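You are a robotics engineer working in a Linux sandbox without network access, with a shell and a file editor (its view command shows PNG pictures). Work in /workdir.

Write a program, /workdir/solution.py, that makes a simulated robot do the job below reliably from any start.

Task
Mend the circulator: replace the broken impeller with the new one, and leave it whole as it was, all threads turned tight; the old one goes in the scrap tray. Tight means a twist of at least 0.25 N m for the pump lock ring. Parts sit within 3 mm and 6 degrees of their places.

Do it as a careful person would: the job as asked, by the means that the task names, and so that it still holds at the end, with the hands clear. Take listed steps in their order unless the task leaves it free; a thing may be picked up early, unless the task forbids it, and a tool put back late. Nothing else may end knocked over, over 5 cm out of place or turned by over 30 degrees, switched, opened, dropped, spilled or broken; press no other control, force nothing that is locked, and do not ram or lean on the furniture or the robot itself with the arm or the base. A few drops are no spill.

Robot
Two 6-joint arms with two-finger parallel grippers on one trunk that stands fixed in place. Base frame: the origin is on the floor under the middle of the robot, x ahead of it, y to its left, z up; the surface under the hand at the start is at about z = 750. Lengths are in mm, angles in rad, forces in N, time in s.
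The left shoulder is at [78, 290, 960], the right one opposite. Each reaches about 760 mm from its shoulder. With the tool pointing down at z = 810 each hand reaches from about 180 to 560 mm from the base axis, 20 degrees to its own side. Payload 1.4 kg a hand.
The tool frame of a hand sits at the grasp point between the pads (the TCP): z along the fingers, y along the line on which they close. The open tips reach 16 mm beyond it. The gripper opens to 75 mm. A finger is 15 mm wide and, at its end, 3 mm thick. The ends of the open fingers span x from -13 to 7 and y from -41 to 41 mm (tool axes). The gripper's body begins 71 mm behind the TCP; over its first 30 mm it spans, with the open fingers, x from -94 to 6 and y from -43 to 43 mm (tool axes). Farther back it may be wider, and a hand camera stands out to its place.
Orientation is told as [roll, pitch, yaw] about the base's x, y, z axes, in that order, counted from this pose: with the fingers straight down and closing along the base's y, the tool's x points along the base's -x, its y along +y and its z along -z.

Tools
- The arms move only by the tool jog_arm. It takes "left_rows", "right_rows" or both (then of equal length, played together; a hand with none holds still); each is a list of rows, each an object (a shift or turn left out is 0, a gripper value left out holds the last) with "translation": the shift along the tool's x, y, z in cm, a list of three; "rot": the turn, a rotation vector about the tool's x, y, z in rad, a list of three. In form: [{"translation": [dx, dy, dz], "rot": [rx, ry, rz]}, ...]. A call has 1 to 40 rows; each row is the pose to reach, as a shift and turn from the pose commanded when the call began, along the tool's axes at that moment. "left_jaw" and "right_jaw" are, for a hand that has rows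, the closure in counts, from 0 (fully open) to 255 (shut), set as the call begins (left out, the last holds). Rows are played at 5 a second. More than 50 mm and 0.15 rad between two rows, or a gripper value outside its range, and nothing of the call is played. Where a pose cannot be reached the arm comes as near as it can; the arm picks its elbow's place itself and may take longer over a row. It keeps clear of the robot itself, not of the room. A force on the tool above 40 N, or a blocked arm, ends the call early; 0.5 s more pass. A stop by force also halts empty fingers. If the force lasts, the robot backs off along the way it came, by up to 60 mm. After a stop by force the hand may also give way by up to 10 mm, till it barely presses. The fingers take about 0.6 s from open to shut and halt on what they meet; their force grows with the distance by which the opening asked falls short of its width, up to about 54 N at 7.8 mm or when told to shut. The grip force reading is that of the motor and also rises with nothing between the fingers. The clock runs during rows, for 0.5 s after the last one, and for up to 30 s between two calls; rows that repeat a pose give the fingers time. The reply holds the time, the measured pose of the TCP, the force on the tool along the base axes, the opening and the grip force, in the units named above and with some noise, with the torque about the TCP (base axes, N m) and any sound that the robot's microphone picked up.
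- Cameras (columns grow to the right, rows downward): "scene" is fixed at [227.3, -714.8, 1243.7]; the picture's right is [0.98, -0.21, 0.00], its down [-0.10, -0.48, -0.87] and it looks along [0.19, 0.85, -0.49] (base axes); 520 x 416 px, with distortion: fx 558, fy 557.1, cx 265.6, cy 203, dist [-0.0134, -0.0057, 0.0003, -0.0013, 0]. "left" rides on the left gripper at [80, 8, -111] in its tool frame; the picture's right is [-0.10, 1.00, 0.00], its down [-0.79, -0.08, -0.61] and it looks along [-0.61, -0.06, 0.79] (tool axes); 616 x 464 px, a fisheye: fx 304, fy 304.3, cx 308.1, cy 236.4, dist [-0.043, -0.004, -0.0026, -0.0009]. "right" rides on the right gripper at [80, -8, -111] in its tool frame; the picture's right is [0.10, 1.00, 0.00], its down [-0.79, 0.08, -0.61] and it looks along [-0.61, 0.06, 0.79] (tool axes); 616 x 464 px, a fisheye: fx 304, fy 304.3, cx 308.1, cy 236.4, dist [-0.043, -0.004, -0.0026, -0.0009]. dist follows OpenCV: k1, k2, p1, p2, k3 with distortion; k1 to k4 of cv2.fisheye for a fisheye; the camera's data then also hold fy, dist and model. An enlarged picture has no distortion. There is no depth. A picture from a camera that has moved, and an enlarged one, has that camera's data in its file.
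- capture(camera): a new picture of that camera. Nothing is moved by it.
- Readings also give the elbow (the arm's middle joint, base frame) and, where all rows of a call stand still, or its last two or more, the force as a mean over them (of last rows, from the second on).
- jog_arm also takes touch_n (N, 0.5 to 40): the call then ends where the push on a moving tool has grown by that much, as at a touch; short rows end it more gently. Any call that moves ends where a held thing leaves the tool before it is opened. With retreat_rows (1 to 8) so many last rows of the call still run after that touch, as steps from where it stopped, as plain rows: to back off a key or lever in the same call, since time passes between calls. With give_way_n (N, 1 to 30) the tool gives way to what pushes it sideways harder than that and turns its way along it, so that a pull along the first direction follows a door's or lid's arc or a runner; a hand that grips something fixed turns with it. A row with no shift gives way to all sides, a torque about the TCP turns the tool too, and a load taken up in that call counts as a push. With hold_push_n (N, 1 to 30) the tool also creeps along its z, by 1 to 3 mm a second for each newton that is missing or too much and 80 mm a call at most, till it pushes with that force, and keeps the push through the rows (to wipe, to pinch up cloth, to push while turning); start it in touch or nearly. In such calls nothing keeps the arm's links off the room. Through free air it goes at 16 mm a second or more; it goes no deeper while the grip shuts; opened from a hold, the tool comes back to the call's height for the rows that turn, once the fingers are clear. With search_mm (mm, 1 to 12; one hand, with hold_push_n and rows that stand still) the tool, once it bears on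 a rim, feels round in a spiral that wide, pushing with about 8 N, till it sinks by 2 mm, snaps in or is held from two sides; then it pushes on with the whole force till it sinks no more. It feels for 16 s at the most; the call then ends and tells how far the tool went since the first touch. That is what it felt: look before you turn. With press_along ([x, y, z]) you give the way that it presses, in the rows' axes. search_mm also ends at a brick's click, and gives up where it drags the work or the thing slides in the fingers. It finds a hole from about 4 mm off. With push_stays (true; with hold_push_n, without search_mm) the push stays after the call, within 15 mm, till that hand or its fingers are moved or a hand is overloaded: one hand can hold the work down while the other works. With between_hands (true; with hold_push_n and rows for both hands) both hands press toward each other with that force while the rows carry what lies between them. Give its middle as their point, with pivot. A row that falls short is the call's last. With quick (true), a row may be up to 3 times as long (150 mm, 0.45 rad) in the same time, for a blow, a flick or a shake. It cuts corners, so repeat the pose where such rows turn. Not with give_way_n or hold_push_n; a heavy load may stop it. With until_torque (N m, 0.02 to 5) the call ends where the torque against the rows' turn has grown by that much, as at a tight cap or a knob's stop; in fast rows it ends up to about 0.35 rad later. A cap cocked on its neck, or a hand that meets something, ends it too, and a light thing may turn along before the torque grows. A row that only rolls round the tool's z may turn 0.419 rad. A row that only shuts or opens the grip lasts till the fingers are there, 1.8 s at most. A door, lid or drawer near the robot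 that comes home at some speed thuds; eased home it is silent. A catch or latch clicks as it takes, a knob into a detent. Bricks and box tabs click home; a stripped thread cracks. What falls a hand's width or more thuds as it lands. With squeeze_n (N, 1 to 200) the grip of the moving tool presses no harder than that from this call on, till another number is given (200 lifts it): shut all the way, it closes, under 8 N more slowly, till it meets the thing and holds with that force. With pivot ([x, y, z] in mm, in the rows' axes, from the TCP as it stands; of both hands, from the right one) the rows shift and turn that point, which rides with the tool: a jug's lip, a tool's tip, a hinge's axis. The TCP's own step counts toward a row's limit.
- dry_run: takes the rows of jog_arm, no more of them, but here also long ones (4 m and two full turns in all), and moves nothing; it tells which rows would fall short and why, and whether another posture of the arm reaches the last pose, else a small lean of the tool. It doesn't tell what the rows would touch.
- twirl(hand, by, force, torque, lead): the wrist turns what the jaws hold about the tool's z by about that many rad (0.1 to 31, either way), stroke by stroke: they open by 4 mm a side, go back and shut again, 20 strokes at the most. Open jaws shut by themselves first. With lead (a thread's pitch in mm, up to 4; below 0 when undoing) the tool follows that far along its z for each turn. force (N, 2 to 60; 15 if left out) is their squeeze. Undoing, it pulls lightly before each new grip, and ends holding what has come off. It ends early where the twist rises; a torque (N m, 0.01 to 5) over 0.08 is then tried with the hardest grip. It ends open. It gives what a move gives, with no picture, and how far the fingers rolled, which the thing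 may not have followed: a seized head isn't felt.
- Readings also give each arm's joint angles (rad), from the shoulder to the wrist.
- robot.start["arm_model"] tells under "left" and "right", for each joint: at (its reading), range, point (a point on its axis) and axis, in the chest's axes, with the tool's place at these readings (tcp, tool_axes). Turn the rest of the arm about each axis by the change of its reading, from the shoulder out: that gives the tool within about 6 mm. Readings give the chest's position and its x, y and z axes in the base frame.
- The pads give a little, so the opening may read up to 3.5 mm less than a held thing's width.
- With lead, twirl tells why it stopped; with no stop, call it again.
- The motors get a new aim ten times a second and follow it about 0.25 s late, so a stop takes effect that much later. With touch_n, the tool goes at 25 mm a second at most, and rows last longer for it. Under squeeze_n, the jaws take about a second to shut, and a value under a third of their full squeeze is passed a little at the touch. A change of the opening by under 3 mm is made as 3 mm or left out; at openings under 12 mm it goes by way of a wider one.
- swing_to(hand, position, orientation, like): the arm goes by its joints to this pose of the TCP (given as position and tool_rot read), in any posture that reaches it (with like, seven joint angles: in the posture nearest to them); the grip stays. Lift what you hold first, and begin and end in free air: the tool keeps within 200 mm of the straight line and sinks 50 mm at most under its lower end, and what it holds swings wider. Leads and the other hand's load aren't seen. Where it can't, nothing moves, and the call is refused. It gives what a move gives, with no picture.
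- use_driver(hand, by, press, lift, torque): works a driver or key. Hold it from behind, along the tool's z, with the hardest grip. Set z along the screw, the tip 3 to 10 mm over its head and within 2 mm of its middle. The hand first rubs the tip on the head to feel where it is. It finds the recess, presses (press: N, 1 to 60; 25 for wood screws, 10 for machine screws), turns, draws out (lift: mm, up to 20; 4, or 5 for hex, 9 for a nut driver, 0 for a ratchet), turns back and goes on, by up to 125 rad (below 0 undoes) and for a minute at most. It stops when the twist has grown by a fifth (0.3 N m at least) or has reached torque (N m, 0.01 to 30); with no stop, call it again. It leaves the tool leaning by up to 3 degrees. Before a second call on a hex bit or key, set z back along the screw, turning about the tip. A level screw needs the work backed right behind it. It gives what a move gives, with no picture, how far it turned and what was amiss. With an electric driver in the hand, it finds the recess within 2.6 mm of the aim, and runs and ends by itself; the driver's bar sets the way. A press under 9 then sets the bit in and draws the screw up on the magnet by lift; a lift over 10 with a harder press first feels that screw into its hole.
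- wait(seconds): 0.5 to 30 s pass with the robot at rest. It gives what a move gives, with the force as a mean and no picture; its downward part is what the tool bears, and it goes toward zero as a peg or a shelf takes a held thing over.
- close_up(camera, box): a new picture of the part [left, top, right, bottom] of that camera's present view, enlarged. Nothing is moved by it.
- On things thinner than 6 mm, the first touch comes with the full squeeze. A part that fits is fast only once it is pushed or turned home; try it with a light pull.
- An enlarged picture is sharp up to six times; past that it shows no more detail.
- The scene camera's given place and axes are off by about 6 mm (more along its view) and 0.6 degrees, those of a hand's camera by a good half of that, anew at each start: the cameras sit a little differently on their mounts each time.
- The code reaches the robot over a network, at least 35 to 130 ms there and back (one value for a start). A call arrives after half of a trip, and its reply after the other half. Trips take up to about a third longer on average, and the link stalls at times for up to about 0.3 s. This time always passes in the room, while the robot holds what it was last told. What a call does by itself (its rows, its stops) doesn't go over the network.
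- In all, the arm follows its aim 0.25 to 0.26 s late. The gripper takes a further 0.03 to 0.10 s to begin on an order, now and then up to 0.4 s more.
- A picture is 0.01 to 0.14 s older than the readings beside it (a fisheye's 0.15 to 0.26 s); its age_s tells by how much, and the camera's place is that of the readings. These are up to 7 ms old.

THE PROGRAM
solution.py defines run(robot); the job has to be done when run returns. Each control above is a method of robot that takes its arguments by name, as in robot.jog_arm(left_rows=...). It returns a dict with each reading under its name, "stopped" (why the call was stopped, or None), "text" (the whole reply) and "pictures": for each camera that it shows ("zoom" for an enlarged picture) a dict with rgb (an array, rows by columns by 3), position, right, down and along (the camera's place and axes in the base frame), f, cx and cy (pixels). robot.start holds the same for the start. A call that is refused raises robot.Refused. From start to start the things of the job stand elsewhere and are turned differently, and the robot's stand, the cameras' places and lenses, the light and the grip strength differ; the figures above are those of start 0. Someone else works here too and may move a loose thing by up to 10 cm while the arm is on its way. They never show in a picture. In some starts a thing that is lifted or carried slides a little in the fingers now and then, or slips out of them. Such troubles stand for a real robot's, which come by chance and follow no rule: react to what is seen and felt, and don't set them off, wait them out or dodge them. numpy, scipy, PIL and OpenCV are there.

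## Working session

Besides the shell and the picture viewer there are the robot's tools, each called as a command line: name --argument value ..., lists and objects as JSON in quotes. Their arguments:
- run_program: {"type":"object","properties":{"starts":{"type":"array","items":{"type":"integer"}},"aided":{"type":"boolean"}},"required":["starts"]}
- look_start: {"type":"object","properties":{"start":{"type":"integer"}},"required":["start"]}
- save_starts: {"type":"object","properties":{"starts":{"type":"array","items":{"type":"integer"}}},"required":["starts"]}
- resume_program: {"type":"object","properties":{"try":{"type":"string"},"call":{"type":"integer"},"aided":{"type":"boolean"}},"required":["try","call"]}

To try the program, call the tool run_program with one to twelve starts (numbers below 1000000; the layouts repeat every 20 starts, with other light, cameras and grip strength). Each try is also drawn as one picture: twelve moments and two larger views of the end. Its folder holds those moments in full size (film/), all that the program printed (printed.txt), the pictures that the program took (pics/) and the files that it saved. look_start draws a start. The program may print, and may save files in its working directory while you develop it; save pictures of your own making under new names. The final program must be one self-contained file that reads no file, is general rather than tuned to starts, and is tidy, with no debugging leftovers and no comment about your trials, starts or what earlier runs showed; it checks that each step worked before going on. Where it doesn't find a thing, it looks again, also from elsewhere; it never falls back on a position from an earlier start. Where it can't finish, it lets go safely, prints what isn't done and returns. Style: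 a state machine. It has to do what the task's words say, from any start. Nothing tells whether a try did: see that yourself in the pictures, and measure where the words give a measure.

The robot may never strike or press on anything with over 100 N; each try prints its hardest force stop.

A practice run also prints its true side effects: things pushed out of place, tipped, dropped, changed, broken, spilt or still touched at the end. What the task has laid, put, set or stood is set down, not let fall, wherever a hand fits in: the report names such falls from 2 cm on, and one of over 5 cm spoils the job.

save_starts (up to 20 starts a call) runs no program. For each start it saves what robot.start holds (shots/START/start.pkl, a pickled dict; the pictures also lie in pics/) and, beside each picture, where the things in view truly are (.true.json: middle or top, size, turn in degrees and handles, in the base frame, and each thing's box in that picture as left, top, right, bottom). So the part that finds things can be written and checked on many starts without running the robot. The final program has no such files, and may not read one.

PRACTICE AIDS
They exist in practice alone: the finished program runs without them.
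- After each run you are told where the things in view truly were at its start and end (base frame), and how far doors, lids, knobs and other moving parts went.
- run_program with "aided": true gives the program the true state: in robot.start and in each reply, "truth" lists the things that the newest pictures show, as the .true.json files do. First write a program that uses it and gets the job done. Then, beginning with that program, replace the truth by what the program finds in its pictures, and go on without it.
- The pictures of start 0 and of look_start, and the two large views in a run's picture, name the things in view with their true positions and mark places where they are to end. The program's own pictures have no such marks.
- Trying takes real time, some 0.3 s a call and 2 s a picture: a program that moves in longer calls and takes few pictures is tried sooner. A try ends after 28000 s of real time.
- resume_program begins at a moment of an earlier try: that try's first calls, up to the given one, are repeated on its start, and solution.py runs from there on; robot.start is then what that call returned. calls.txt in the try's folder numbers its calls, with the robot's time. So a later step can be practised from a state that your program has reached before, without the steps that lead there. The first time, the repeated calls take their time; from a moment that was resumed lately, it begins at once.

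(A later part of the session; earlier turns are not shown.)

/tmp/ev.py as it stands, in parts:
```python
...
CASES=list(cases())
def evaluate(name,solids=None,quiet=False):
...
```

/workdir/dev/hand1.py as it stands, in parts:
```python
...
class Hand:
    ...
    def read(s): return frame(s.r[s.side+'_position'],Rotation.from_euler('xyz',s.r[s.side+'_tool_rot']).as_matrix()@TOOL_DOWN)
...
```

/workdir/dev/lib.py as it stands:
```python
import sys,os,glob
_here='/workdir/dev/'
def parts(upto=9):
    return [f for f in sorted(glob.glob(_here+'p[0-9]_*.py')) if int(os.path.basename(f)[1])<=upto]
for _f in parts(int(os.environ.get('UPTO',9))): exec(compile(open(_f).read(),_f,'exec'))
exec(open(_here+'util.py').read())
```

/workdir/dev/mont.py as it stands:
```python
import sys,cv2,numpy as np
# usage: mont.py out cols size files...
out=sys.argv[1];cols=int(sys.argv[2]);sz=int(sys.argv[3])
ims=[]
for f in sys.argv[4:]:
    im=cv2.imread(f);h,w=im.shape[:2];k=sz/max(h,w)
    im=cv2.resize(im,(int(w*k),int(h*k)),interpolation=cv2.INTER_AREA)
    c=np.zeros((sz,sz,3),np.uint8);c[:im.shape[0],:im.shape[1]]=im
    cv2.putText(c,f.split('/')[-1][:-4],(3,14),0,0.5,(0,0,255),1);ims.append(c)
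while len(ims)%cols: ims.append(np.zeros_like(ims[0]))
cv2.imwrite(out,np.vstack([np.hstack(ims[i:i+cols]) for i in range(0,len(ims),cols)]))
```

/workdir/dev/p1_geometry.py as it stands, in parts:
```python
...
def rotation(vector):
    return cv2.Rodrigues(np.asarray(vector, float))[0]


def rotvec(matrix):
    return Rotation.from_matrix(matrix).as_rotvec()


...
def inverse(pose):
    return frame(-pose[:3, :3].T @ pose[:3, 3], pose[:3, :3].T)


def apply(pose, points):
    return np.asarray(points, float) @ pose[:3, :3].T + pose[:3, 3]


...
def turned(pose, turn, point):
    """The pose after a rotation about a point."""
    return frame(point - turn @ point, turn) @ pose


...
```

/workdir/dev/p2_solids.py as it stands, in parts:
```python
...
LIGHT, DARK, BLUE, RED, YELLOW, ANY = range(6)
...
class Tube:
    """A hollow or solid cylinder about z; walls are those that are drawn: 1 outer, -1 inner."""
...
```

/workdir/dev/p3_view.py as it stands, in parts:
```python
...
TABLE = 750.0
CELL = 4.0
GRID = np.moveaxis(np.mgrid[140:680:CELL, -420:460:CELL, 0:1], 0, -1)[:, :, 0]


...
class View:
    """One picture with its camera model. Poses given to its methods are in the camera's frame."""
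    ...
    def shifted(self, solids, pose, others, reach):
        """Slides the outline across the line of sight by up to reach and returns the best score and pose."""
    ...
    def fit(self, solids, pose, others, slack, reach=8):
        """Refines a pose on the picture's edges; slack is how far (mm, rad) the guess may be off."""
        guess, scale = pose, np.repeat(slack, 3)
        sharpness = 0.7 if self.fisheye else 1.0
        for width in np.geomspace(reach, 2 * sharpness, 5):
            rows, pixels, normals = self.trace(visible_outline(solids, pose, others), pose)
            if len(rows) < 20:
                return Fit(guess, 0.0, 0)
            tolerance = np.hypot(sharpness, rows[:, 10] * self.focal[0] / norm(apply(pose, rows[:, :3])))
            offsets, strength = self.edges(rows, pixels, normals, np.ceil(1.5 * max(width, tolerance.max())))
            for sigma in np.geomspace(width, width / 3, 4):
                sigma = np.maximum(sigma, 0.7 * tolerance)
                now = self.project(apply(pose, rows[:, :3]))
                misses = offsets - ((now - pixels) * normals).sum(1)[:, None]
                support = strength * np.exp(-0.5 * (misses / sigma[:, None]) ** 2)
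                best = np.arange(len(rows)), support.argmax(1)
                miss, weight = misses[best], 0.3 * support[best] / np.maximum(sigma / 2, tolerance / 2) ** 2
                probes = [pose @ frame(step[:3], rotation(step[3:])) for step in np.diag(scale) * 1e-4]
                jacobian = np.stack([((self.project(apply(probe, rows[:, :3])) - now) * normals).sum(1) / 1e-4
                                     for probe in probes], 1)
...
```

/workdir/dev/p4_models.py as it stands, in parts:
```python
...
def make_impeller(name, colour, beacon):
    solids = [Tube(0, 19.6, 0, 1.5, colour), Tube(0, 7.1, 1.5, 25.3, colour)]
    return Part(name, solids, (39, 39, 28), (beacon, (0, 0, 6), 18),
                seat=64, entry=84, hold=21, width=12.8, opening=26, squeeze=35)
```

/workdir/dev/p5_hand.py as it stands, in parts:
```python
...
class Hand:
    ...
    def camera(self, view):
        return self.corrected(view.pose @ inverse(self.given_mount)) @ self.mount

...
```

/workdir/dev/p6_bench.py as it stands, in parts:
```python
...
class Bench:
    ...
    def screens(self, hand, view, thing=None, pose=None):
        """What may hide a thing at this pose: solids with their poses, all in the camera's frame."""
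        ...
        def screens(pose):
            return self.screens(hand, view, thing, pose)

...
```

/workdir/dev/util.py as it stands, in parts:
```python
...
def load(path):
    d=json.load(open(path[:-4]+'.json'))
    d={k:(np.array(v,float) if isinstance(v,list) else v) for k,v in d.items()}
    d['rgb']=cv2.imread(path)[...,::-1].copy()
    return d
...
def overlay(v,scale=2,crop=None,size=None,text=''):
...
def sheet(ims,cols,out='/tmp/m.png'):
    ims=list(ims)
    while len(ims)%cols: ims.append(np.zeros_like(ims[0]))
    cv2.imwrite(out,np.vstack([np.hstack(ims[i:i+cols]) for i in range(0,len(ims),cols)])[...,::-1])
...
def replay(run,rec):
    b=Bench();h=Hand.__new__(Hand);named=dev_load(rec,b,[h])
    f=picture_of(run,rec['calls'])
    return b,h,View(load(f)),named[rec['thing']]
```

```bash
cd /workdir; cat > /tmp/t7.py <<'EOF'
exec(open('/tmp/ev.py').read())
for run,rec in CASES:
    if (run[-2:],rec['calls']) not in [('13',18),('t5',10),('t5',24),('t9',19),('t1',24)]: continue
    b,h,v,th=replay(run,rec)
    guess=inverse(h.camera(v))@b.pump.pose
    scr=lambda p: b.screens(h,v,b.pump,p)
    _,g=v.shifted(b.pump.solids,guess,scr(guess),5)
    f=v.fit(b.pump.solids,g,scr(g),(5,.06))
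    print(run,rec['calls'],'share',f.share,'rot from guess',np.degrees(rotvec((inverse(guess)@f.pose)[:3,:3])))
    for reach in (8,4):
      for w in [(1,0,0),(-1,0,0),(0,1,0),(0,-1,0)]:
        p=turned(f.pose,rotation(np.array(w)*.04),apply(f.pose,(0,0,12)))
        f2=v.fit(b.pump.solids,p,scr(p),(5,.06),reach)
        print('   ',reach,w,'%.2f'%f2.share,np.degrees(rotvec((inverse(guess)@f2.pose)[:3,:3])))
    for reach in (12,16,24):
        f2=v.fit(b.pump.solids,g,scr(g),(5,.06),reach)
        print('   reach',reach,'%.2f'%f2.share,np.degrees(rotvec((inverse(guess)@f2.pose)[:3,:3])))
EOF
python3 /tmp/t7.py
```

```text
/workdir/runs/017_start1 24 share 0.9113300492610837 rot from guess [ 0.21  0.25 -0.35]
    8 (1, 0, 0) 0.91 [ 0.16  0.32 -0.34]
    8 (-1, 0, 0) 0.92 [ 0.21  0.26 -0.35]
    8 (0, 1, 0) 0.88 [-0.22  0.93 -0.2 ]
    8 (0, -1, 0) 0.92 [ 0.19  0.25 -0.36]
    4 (1, 0, 0) 0.88 [ 0.1   0.43 -0.3 ]
    4 (-1, 0, 0) 0.92 [ 0.25  0.22 -0.36]
    4 (0, 1, 0) 0.90 [ 0.15  0.29 -0.35]
    4 (0, -1, 0) 0.92 [ 0.21  0.22 -0.37]
   reach 12 0.90 [ 0.18  0.31 -0.34]
   reach 16 0.91 [ 0.18  0.29 -0.35]
   reach 24 0.89 [ 0.1   0.41 -0.31]
/workdir/runs/017_start13 18 share 0.8110047846889952 rot from guess [-2.08  3.06  1.46]
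    8 (1, 0, 0) 0.79 [-2.12  3.12  1.48]
    8 (-1, 0, 0) 0.81 [-2.08  3.07  1.47]
    8 (0, 1, 0) 0.80 [-2.11  3.12  1.49]
    8 (0, -1, 0) 0.81 [-2.09  3.07  1.47]
    4 (1, 0, 0) 0.79 [-2.12  3.12  1.49]
    4 (-1, 0, 0) 0.80 [-2.08  3.11  1.48]
    4 (0, 1, 0) 0.80 [-2.1   3.1   1.49]
    4 (0, -1, 0) 0.81 [-2.09  3.08  1.47]
   reach 12 0.81 [-2.08  3.06  1.46]
   reach 16 0.81 [-2.07  3.06  1.46]
   reach 24 0.81 [-2.06  3.03  1.45]
/workdir/runs/017_start5 10 share 0.7235955056179775 rot from guess [-1.63  2.31  0.61]
    8 (1, 0, 0) 0.73 [-1.82  2.49  0.64]
    8 (-1, 0, 0) 0.72 [-1.8   2.47  0.64]
    8 (0, 1, 0) 0.72 [-1.82  2.52  0.65]
    8 (0, -1, 0) 0.73 [-1.74  2.4   0.62]
    4 (1, 0, 0) 0.72 [-1.87  2.53  0.64]
    4 (-1, 0, 0) 0.72 [-1.81  2.48  0.64]
    4 (0, 1, 0) 0.72 [-1.85  2.51  0.64]
    4 (0, -1, 0) 0.73 [-1.8   2.46  0.64]
   reach 12 0.72 [-1.65  2.29  0.6 ]
   reach 16 0.71 [-1.62  2.27  0.6 ]
   reach 24 0.72 [-1.6   2.25  0.59]
/workdir/runs/017_start5 24 share 0.8523809523809524 rot from guess [-1.26  1.76  0.81]
    8 (1, 0, 0) 0.82 [-1.3   1.79  0.82]
    8 (-1, 0, 0) 0.85 [-1.24  1.76  0.81]
    8 (0, 1, 0) 0.84 [-1.26  1.77  0.82]
    8 (0, -1, 0) 0.85 [-1.26  1.76  0.81]
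    4 (1, 0, 0) 0.82 [-1.31  1.79  0.82]
    4 (-1, 0, 0) 0.85 [-1.24  1.76  0.81]
    4 (0, 1, 0) 0.84 [-1.28  1.78  0.82]
    4 (0, -1, 0) 0.85 [-1.26  1.76  0.81]
   reach 12 0.85 [-1.26  1.75  0.81]
   reach 16 0.85 [-1.25  1.76  0.82]
   reach 24 0.85 [-1.25  1.76  0.81]
/workdir/runs/017_start9 19 share 0.8288888888888889 rot from guess [-0.23  0.07 -0.02]
    8 (1, 0, 0) 0.83 [-0.26  0.09 -0.02]
    8 (-1, 0, 0) 0.82 [-0.27  0.11 -0.02]
    8 (0, 1, 0) 0.85 [-0.25  0.09 -0.01]
    8 (0, -1, 0) 0.97 [ 1.2  -1.27 -0.71]
    4 (1, 0, 0) 0.83 [-0.33  0.12 -0.02]
    4 (-1, 0, 0) 0.84 [-0.32  0.13 -0.02]
    4 (0, 1, 0) 0.83 [-0.3   0.11 -0.02]
    4 (0, -1, 0) 0.96 [ 1.2  -1.26 -0.71]
   reach 12 0.97 [ 1.21 -1.27 -0.71]
   reach 16 0.97 [ 1.22 -1.28 -0.71]
   reach 24 0.96 [ 1.21 -1.27 -0.71]
```

```bash
cd /workdir; cat > /tmp/t7.py <<'EOF'
exec(open('/tmp/ev.py').read())
ims=[]
for run,rec in CASES:
    if (run[-2:],rec['calls']) not in [('13',18),('t5',10)]: continue
    b,h,v,th=replay(run,rec)
    guess=inverse(h.camera(v))@b.pump.pose
    scr=lambda p: b.screens(h,v,b.pump,p)
    _,g=v.shifted(b.pump.solids,guess,scr(guess),5)
    for slack in [(5,.0003),(5,.06)]:
        f=v.fit(b.pump.solids,g,scr(g),slack);print(f.share)
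        v.debug=f.debug; ims.append(overlay(v,3,20,950))
sheet(ims,2)
EOF
python3 /tmp/t7.py
```

```text
0.9365853658536586
0.8110047846889952
0.8710407239819005
0.7235955056179775
```

View /tmp/m.png

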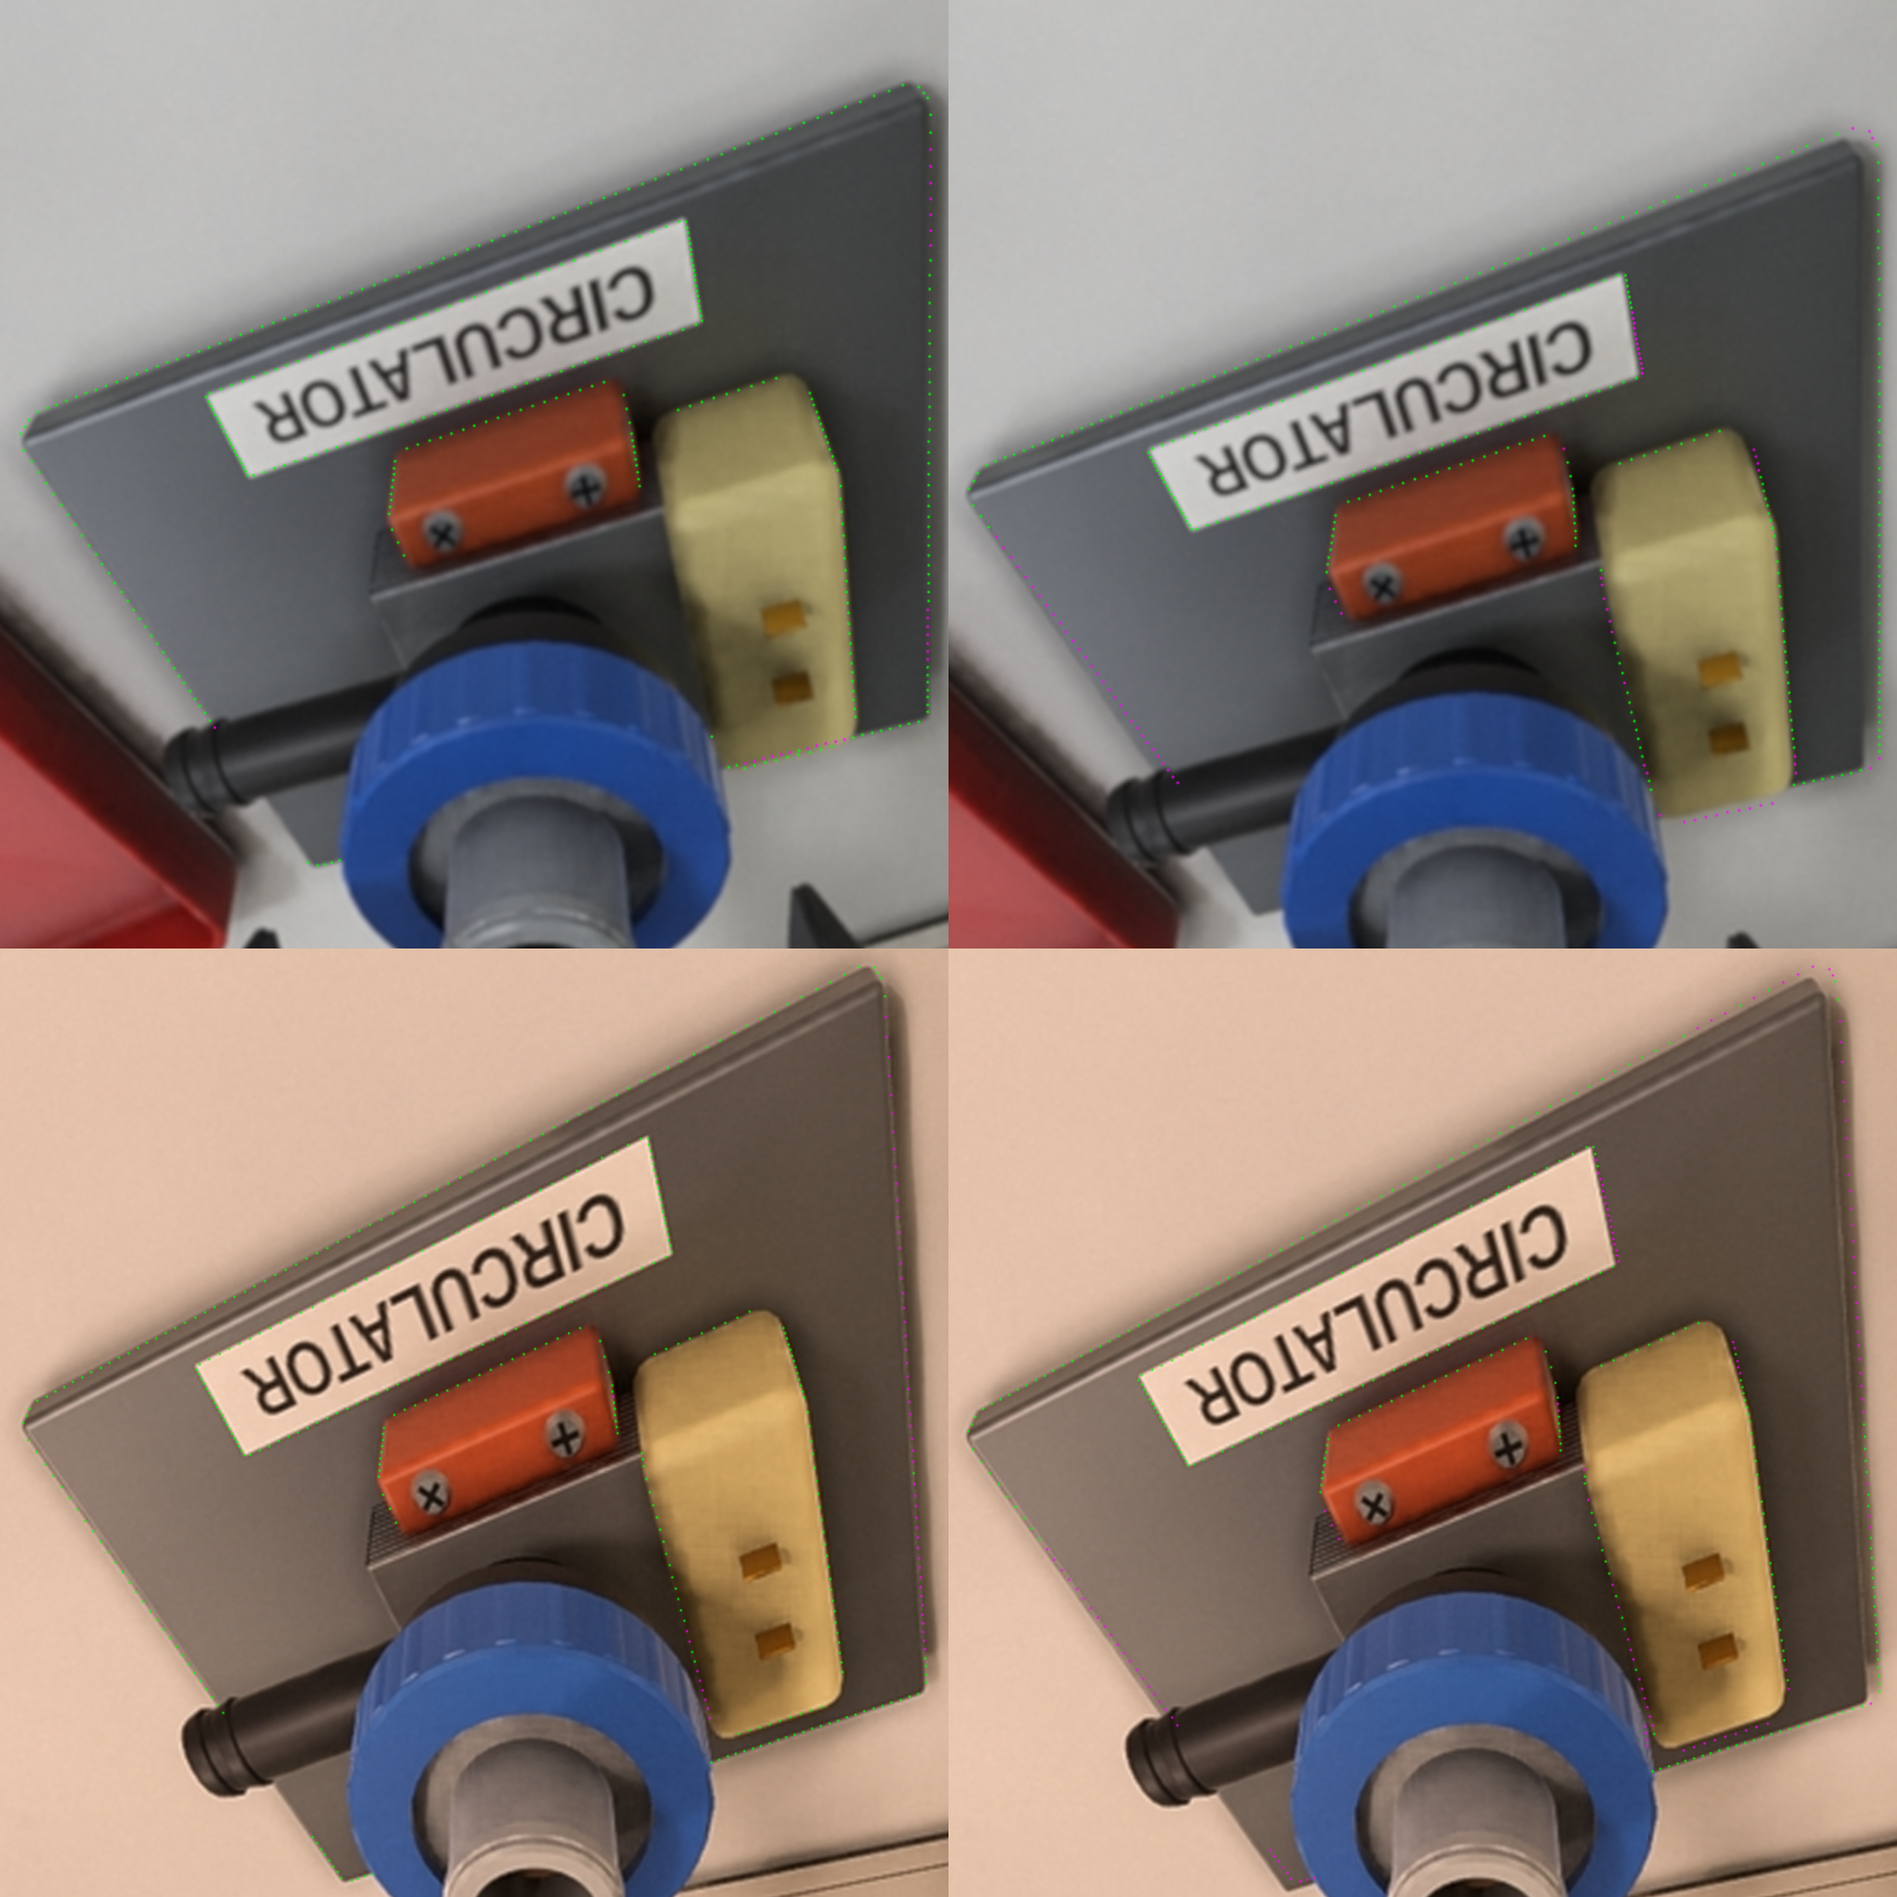

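```bash
cd /workdir; python3 - <<'EOF'
s=open('dev/p3_view.py').read()
s=s.replace("""            for sigma in np.geomspace(width, width / 3, 4):
""","""            if width > 2.5 * sharpness:
                strength[rows[:, 9] == DARK] *= SHADOW_DOUBT
            for sigma in np.geomspace(width, width / 3, 4):
""").replace("CELL = 4.0\n","CELL = 4.0\nSHADOW_DOUBT = 0.1\n")
open('dev/p3_view.py','w').write(s)
EOF
cat > /tmp/t6.py <<'EOF'
exec(open('/tmp/ev.py').read())
for SHADOW_DOUBT in (0.2,0.05,0.01): evaluate(SHADOW_DOUBT)
EOF
python3 /tmp/t6.py
```

```text
s/017_start1 16 [-0.37 -0.11 69.93 -0.57 -0.35  0.89  1.  ]
s/017_start1 24 [-0.27  0.14 69.92 -0.03  0.12  0.93  1.  ]
0.2 73 mean [-0.16 -0.01 70.39 -0.16  0.04  0.92  1.  ] std [0.16 0.15 0.21 0.22 0.27 0.07 0.  ] max [0.45 0.45 0.53 0.58 0.71 0.21 0.  ] 0.31s
s/017_start1 16 [-0.38 -0.11 69.93 -0.58 -0.35  0.9   1.  ]
s/017_start1 18 [-0.29  0.16 69.96  0.09  0.03  0.93  1.  ]
s/017_start1 24 [-0.28  0.15 69.97  0.01  0.08  0.92  1.  ]
0.05 73 mean [-0.15 -0.01 70.39 -0.15  0.04  0.92  1.  ] std [0.16 0.15 0.2  0.22 0.28 0.07 0.  ] max [0.37 0.44 0.57 0.55 0.69 0.21 0.  ] 0.32s
s/017_start1 16 [-0.37 -0.1  69.91 -0.59 -0.35  0.89  1.  ]
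s/017_start1 18 [-0.32  0.16 69.98  0.06  0.06  0.93  1.  ]
s/017_start1 24 [-0.27  0.12 70.    0.02  0.04  0.92  1.  ]
0.01 73 mean [-0.15 -0.01 70.39 -0.15  0.04  0.92  1.  ] std [0.16 0.15 0.2  0.23 0.28 0.07 0.  ] max [0.38 0.42 0.55 0.55 0.7  0.21 0.  ] 0.32s
```

```bash
cd /workdir; sed -i 's/^SHADOW_DOUBT = 0.1$/SHADOW_DOUBT = 0.07/' dev/p3_view.py; grep -n "new impeller\|==" runs/016_start4/log.txt | cut -c1-220 | tail -32; ls runs/016_start4/pics | grep png | tail -22 | tr '\n' ' '; ls runs/016_start4 | tail -22 | tr '\n' ' '
```

```text
389:   look new impeller from pump [  1.18  -0.67 105.49] tilt [-0.15 -0.02] in tool [ 3.31 -0.4  29.1 ] error [  5.97 -18.23  -3.98] [ 1.39 -2.22 -4.55]
391:   TROUBLE the new impeller is not where it was
392:== RECOVER new impeller call 195 t327
394:== CHOOSE new impeller call 196 t330
395:== FIT new impeller call 196 t330
398:   fit 109 (108) new impeller 0.42 36
399:   fit 110 (108) new impeller 0.42 36
400:   fit 111 (111) new impeller 0.39 34
401:   fit 112 (111) new impeller 0.38 35
402:   look new impeller from pump [  0.99   0.69 108.44] tilt [ 0.02 -0.21] in tool [ 1.07  0.08 26.8 ] error [  0.55 -18.45 -10.32] [ 1.52 -3.26 -4.43]
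404:   TROUBLE the new impeller is not where it was
405:== RECOVER new impeller call 199 t331
407:== CHOOSE new impeller call 200 t334
408:== FIT new impeller call 200 t334
411:   fit 114 (113) new impeller 0.34 27
412:   fit 115 (113) new impeller 0.33 27
413:   fit 116 (116) new impeller 0.46 31
414:   fit 117 new impeller none
415:   look new impeller from pump [  1.63   0.26 115.52] tilt [-0.11  0.04] in tool [-0.4   0.28 18.28] error [ -3.99 -18.21 -30.25] [ 1.49 -3.85 -4.47]
417:   TROUBLE the new impeller is not where it was
418:== RECOVER new impeller call 203 t335
420:== CHOOSE new impeller call 204 t337
421:== FIT new impeller call 204 t337
425:   fit 120 (118) new impeller 0.21 23
426:   fit 121 (118) new impeller 0.15 15
431:   fit 125 new impeller none
432:   fit 126 new impeller none
433:   look new impeller from pump [ -30.26 -113.27  128.14] tilt [0.06 0.02] in tool [ -3.04 -18.68 -33.5 ] error [  -5.64    6.23 -157.39] [ 3.94 -3.5  -4.55]
435:   TROUBLE the new impeller is not where it was
436:== RECOVER new impeller call 207 t339
438:== RECOVER new impeller call 207 t339
440:== RECOVER new impeller call 207 t339
198_zoom.png 199_left.png 202_zoom.png 203_left.png 206_zoom.png 207_left.png 210_zoom.png 211_left.png 215_zoom.png 216_left.png 219_zoom.png 220_left.png 223_zoom.png 224_left.png 227_zoom.png 228_left.png 231_zoom.png 232_left.png 236_zoom.png 237_left.png 240_zoom.png 241_left.png state_164.pkl state_167.pkl state_168.pkl state_171.pkl state_172.pkl state_175.pkl state_176.pkl state_179.pkl state_180.pkl state_183.pkl state_184.pkl state_187.pkl state_188.pkl state_191.pkl state_192.pkl state_195.pkl state_196.pkl state_199.pkl state_200.pkl state_203.pkl state_204.pkl state_207.pkl 
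```

```bash
cd /workdir; ls runs/016_start4/pics | grep png | tail -40 | head -20| tr '\n' ' '; grep -n "new impeller\|==" runs/016_start4/log.txt | cut -c1-200 | grep -A22 "TAKE new" | head -30; cd runs/016_start4/pics; python3 /workdir/dev/mont.py /tmp/m.png 3 620 $(ls *.png | tail -32 | head -9)
```

```text
131_zoom.png 136_zoom.png 140_zoom.png 143_zoom.png 152_zoom.png 154_zoom.png 161_zoom.png 165_zoom.png 170_zoom.png 173_zoom.png 181_zoom.png 182_left.png 185_zoom.png 186_left.png 189_zoom.png 190_left.png 193_zoom.png 194_left.png 198_zoom.png 199_left.png 214:== TAKE new impeller call 132 t256
219:   fit 45 (045) new impeller 0.74 101
220:   look new impeller from pump [  3.39 188.68   5.92] tilt [1.13 0.06] in tool [ 28.03   1.91 122.48] error [  6.35 -17.91  -0.45] [ 1.39 -2.23 -4.54]
225:   fit 46 (046) new impeller 0.68 89
226:   look new impeller from pump [  2.63 188.97   5.33] tilt [-0.13  0.1 ] in tool [ 9.67  0.08 63.51] error [  6.35 -17.91  -0.45] [ 1.39 -2.23 -4.54]
230:   fit 47 (047) new impeller 0.65 84
231:   look new impeller from pump [  2.23 188.26   5.52] tilt [0.16 0.04] in tool [ 7.15 -0.78 45.72] error [  6.35 -17.91  -0.45] [ 1.39 -2.23 -4.54]
238:== CHOOSE new impeller call 148 t280
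239:== FIT new impeller call 148 t280
242:   fit 49 (048) new impeller 0.4 34
243:   fit 50 (048) new impeller 0.38 31
244:   fit 51 (051) new impeller 0.44 39
245:   fit 52 (051) new impeller 0.38 34
246:   look new impeller from pump [ -0.04  -0.46 108.94] tilt [-0.51  0.16] in tool [ 3.1  -0.16 30.55] error [  6.07 -17.85  -0.49] [ 1.43 -2.29 -4.46]
248:   TROUBLE the new impeller is not where it was
249:== RECOVER new impeller call 151 t283
251:== CHOOSE new impeller call 152 t285
252:== FIT new impeller call 152 t285
255:   fit 54 (053) new impeller 0.43 35
256:   fit 55 (053) new impeller 0.41 40
257:   fit 56 (056) new impeller 0.46 40
258:   fit 57 (056) new impeller 0.47 42
259:   look new impeller from pump [  0.74   0.68 103.85] tilt [-0.23 -0.03] in tool [ 2.58  0.89 30.7 ] error [  5.5  -18.89  -0.49] [ 1.46 -2.28 -4.59]
```

View /tmp/m.png

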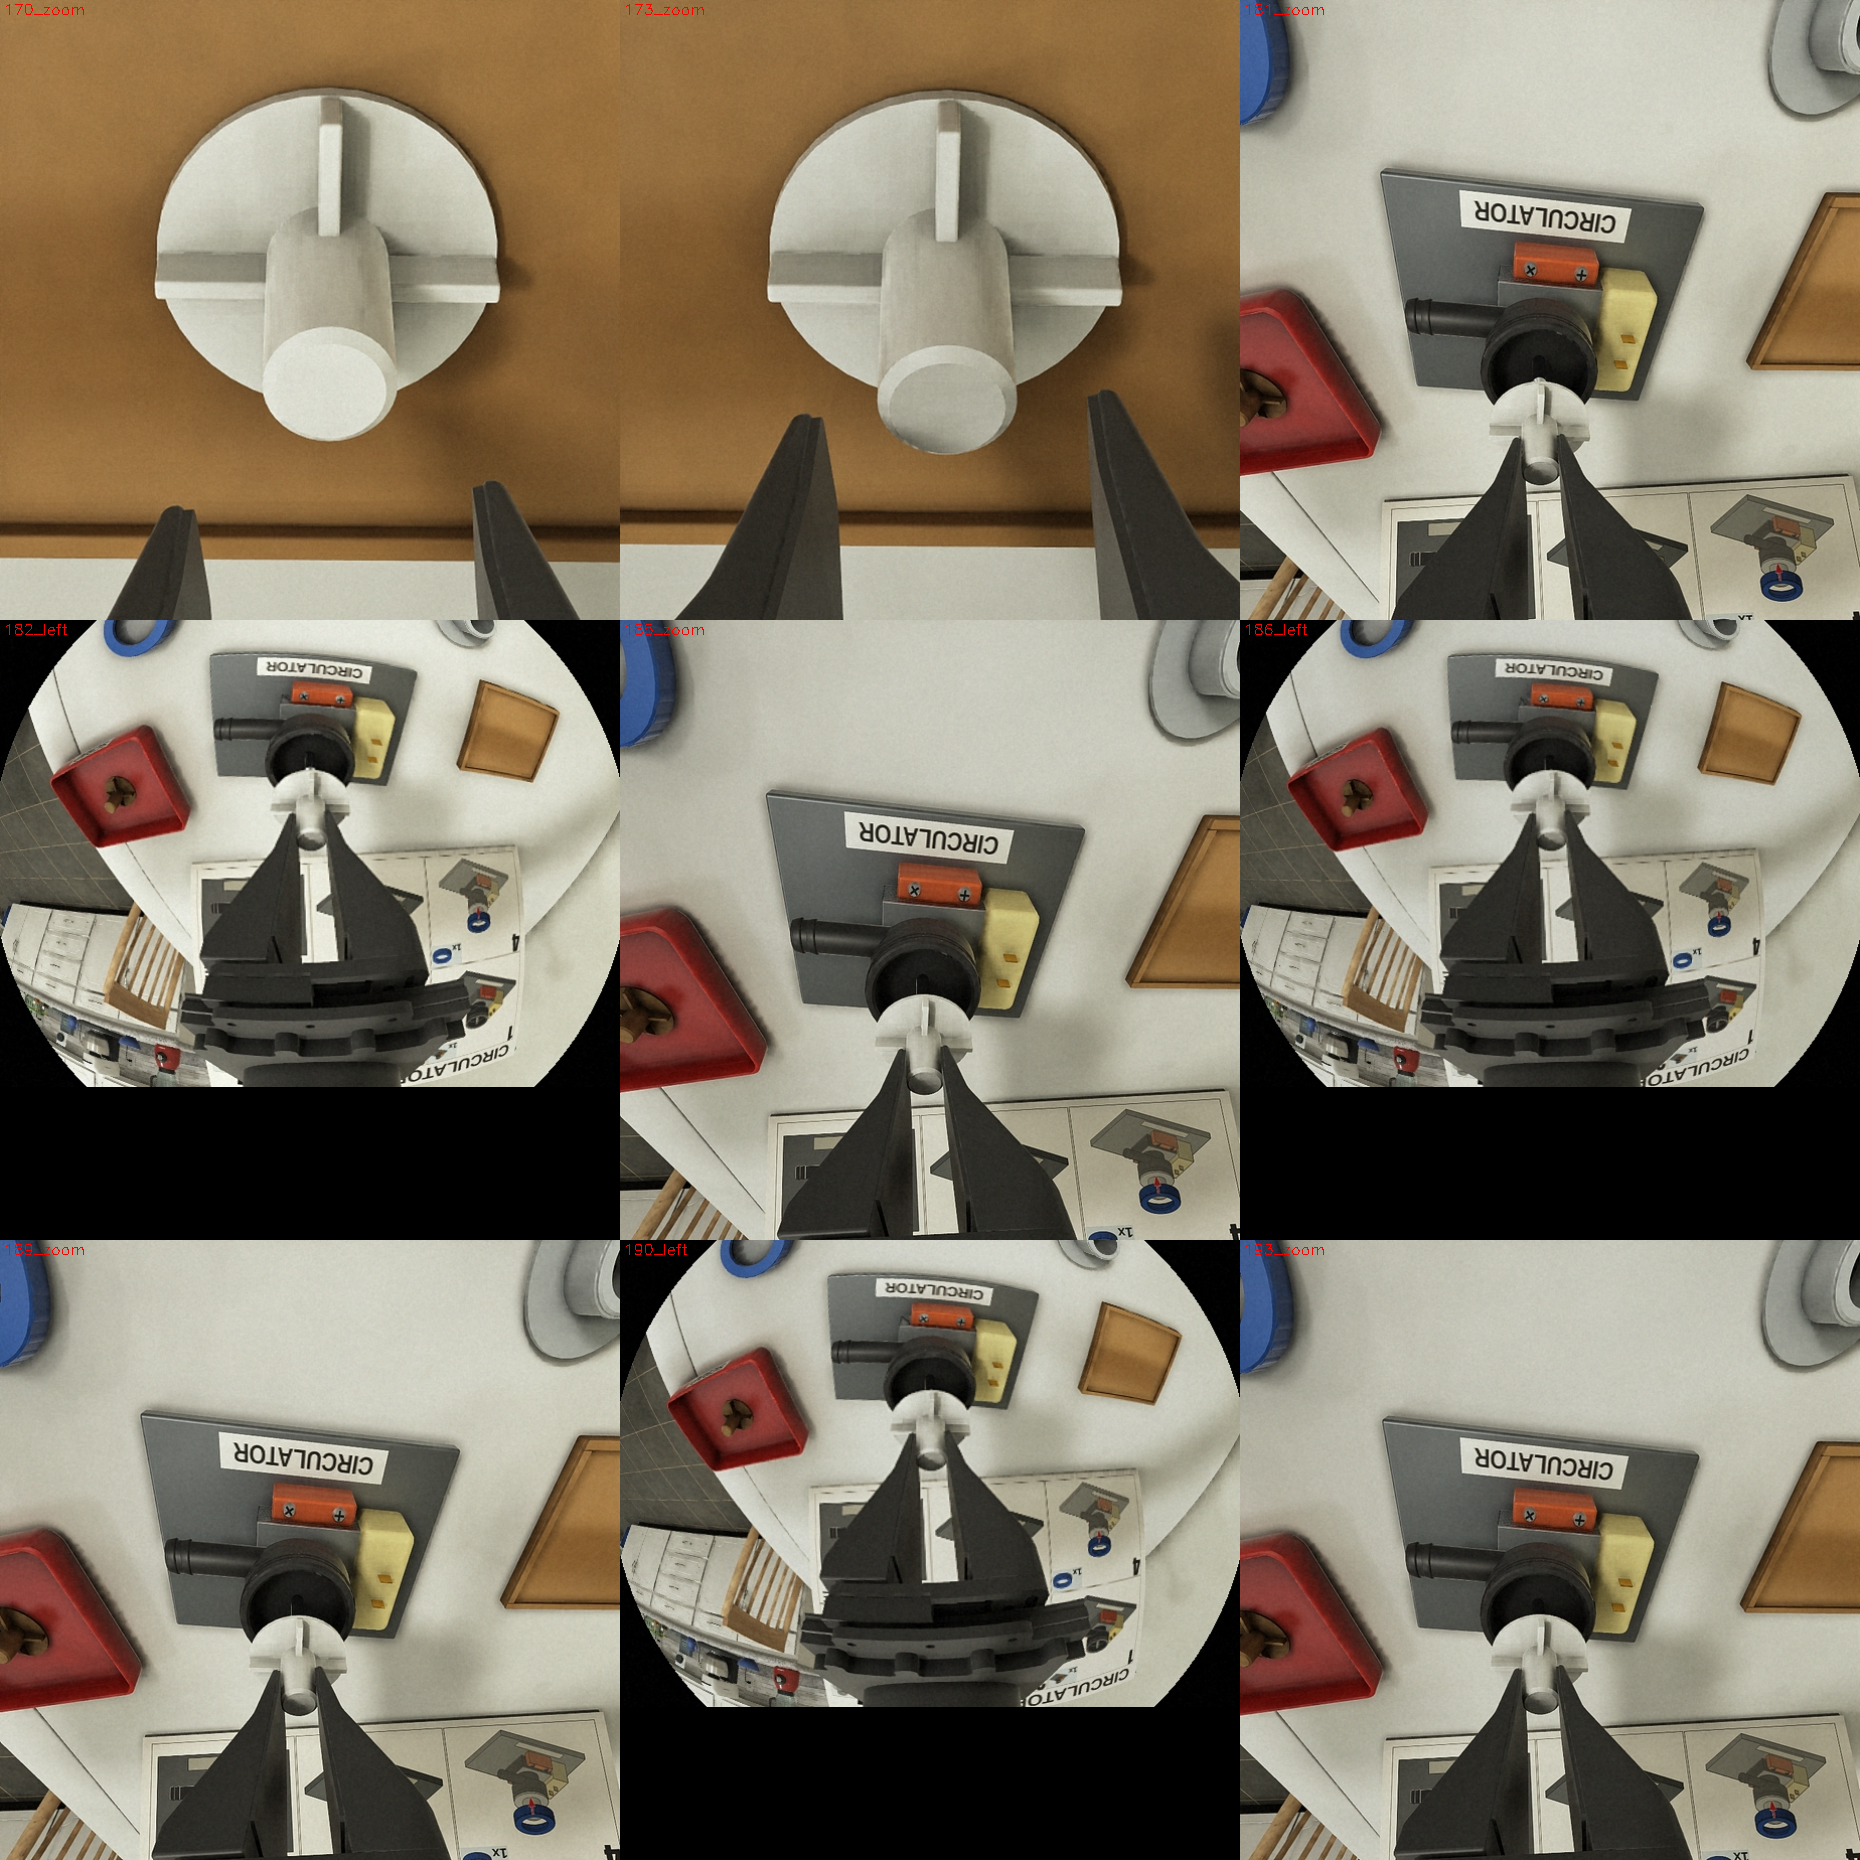

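```bash
cd /workdir; python3 - <<'EOF'
s=open('dev/p4_models.py').read()
s=s.replace("solids = [Tube(0, 19.6, 0, 1.5, colour), Tube(0, 7.1, 1.5, 25.3, colour)]",
"solids = [Tube(0, 19.6, 0, 1.5, colour), Tube(0, 7.1, 1.5, 25.3), Tube(0, 7.1, 25.2, 25.3, ANY)]")
open('dev/p4_models.py','w').write(s)
EOF
cat > /tmp/t8.py <<'EOF'
exec(open('/workdir/dev/lib.py').read())
import re
ims=[]
imp=make_impeller('new',LIGHT,LIGHT)
for n,tool in [(161,(28,1.9,122.5)),(165,(9.67,0.08,63.5)),(170,(7.15,-.78,45.7)),(173,(7.15,-.78,45.7)),(181,(3.1,-.16,30.55)),(185,(3.1,-.16,30.55))]:
    v=View(load('/workdir/runs/016_start4/pics/%d_zoom.png'%n))
    d=pickle.load(open('/workdir/runs/016_start4/state_164.pkl','rb'))
    print(n,v.focal,type(d), list(d) if isinstance(d,dict) else '')
EOF
python3 /tmp/t8.py; sed -n 214,240p runs/016_start4/log.txt | cut -c1-250
```

```text
161 [1448.5 1448.5] <class 'dict'> ['state', 'part', 'hand', 'lean', 'tight', 'bare', 'calls', 'poses', 'fitted', 'hands']
165 [1433.2 1433.2] <class 'dict'> ['state', 'part', 'hand', 'lean', 'tight', 'bare', 'calls', 'poses', 'fitted', 'hands']
170 [1470.5 1470.5] <class 'dict'> ['state', 'part', 'hand', 'lean', 'tight', 'bare', 'calls', 'poses', 'fitted', 'hands']
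173 [1402.1 1402.1] <class 'dict'> ['state', 'part', 'hand', 'lean', 'tight', 'bare', 'calls', 'poses', 'fitted', 'hands']
181 [376.4 376.4] <class 'dict'> ['state', 'part', 'hand', 'lean', 'tight', 'bare', 'calls', 'poses', 'fitted', 'hands']
185 [364.8 364.8] <class 'dict'> ['state', 'part', 'hand', 'lean', 'tight', 'bare', 'calls', 'poses', 'fitted', 'hands']
== TAKE new impeller call 132 t256
      #133 t260 r 12  at [ 251.3 -328.6  980.8] miss [1.3 1.4 0.8] [-0.3 -0.4 -0.2] F [0.4, -0.2, -0.1] T [0.01, 0.0, -0.04] gap 25.8 lee 0.23
   plan left 0.2 0.0
      #134 t262 l 3 {'squeeze_n': 200, 'left_jaw': 167} at [248.  329.9 978.5] miss [ 0.4 -0.   0.5] [ 0.1 -0.1  0. ] F [0.4, 0.9, 0.5] T [0.0, 0.01, 0.0] gap 26.0 lee 0.24
      #135 t265 l 12  at [392.9 176.6 881.5] miss [-2.  -0.3 -2.5] [ 0.   0.4 -0.2] F [-0.5, -0.2, 0.0] T [0.0, 0.02, 0.01] gap 26.0 lee 0.71
   fit 45 (045) new impeller 0.74 101
   look new impeller from pump [  3.39 188.68   5.92] tilt [1.13 0.06] in tool [ 28.03   1.91 122.48] error [  6.35 -17.91  -0.45] [ 1.39 -2.23 -4.54]
      truth [('motor', [373.0, 3.0, 792.0], -97.0, 0), ('new', [374.0, 192.0, 772.0], -93.0, 0), ('cover', [273.0, 121.0, 767.0], -69.0, 0), ('ring', [263.0, -118.0, 758.0], -19.0, 0), ('tray', [420.0, -193.0, 764.0], -82.0, 0), ('broken', [423.0, -1
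      #137 t267 l 3  at [389.1 178.2 884.8] miss [ 0.6 -0.8  0.8] [ 0.2 -0.3  0.1] F [-0.2, 0.4, 0.6] T [0.05, 0.06, 0.03] gap 26.0 lee 0.67
      #138 t268 l 6  at [390.2 179.6 828.2] miss [1.7 0.5 3.6] [-0.1 -0.4  0.1] F [-0.1, 1.1, 0.6] T [0.0, -0.01, 0.0] gap 26.0 lee 0.78
      #139 t269 l 2  at [388.1 179.4 819.5] miss [-0.4  0.4 -1. ] [-0.1 -0.2  0. ] F [-0.2, -0.3, 0.3] T [0.03, 0.04, -0.02] gap 26.0 lee 0.79
   fit 46 (046) new impeller 0.68 89
   look new impeller from pump [  2.63 188.97   5.33] tilt [-0.13  0.1 ] in tool [ 9.67  0.08 63.51] error [  6.35 -17.91  -0.45] [ 1.39 -2.23 -4.54]
      truth [('motor', [373.0, 3.0, 792.0], -97.0, 0), ('new', [374.0, 192.0, 772.0], -93.0, 0), ('cover', [273.0, 121.0, 767.0], -69.0, 0), ('ring', [263.0, -118.0, 758.0], -19.0, 0), ('tray', [420.0, -193.0, 764.0], -82.0, 0), ('broken', [423.0, -1
      #141 t271 l 2  at [386.9 179.7 805.7] miss [-0.2  0.3 -0.2] [-0.1  0.2  0.1] F [-0.6, -0.2, -0.1] T [-0.01, 0.01, -0.02] gap 26.0 lee 0.81
      #142 t272 l 2  at [387.7 179.5 801.7] miss [ 0.6  0.1 -0.2] [-0.1  0.2  0.1] F [-0.2, -0.3, 0.0] T [-0.02, 0.01, 0.01] gap 26.0 lee 0.81
   fit 47 (047) new impeller 0.65 84
   look new impeller from pump [  2.23 188.26   5.52] tilt [0.16 0.04] in tool [ 7.15 -0.78 45.72] error [  6.35 -17.91  -0.45] [ 1.39 -2.23 -4.54]
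      truth [('motor', [373.0, 3.0, 792.0], -97.0, 0), ('new', [374.0, 192.0, 772.0], -93.0, 0), ('cover', [273.0, 121.0, 767.0], -69.0, 0), ('ring', [263.0, -118.0, 758.0], -19.0, 0), ('tray', [420.0, -193.0, 764.0], -82.0, 0), ('broken', [423.0, -1
      #144 t274 l 2  at [386.5 179.5 795.1] miss [-0.3  0.8  0. ] [-0.1  0.   0. ] F [-0.5, 0.9, 0.5] T [0.01, -0.02, -0.01] gap 26.0 lee 0.82
      #145 t275 l 2  at [387.4 177.8 791.4] miss [ 0.5 -0.8  1.3] [ 0.2 -0.3 -0.2] F [-0.3, 0.9, 0.9] T [-0.03, 0.07, -0.03] gap 26.0 lee 0.82
      #146 t276 l 2  at [386.5 177.9 785.5] miss [-0.3 -0.7 -1.1] [-0.1  0.2 -0.2] F [0.0, -0.5, 0.5] T [0.0, 0.02, -0.01] gap 26.0 lee 0.82
      #147 t278 l 3 {'squeeze_n': 35, 'left_jaw': 255} at [385.7 178.2 785.3] miss [-0.8  0.3 -0.2] [0.  0.2 0.2] F [-0.1, 0.3, 1.3] T [0.02, 0.0, 0.0] gap 12.8 lee 0.82
      #148 t280 l 10  at [385.6 177.8 879.2] miss [-0.1 -0.3 -4.8] [0.2 0.4 0. ] F [-0.5, 0.2, -0.1] T [0.01, -0.01, 0.01] gap 12.8 lee 0.70
== CHOOSE new impeller call 148 t280
== FIT new impeller call 148 t280
      #149 t283 l 10  at [384.2 -10.  889.5] miss [-0.3 -0.4  5.5] [-0.2 -0.5 -0.2] F [-0.3, 1.8, 0.7] T [-0.04, -0.03, 0.02] gap 12.8 lee 0.45
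```

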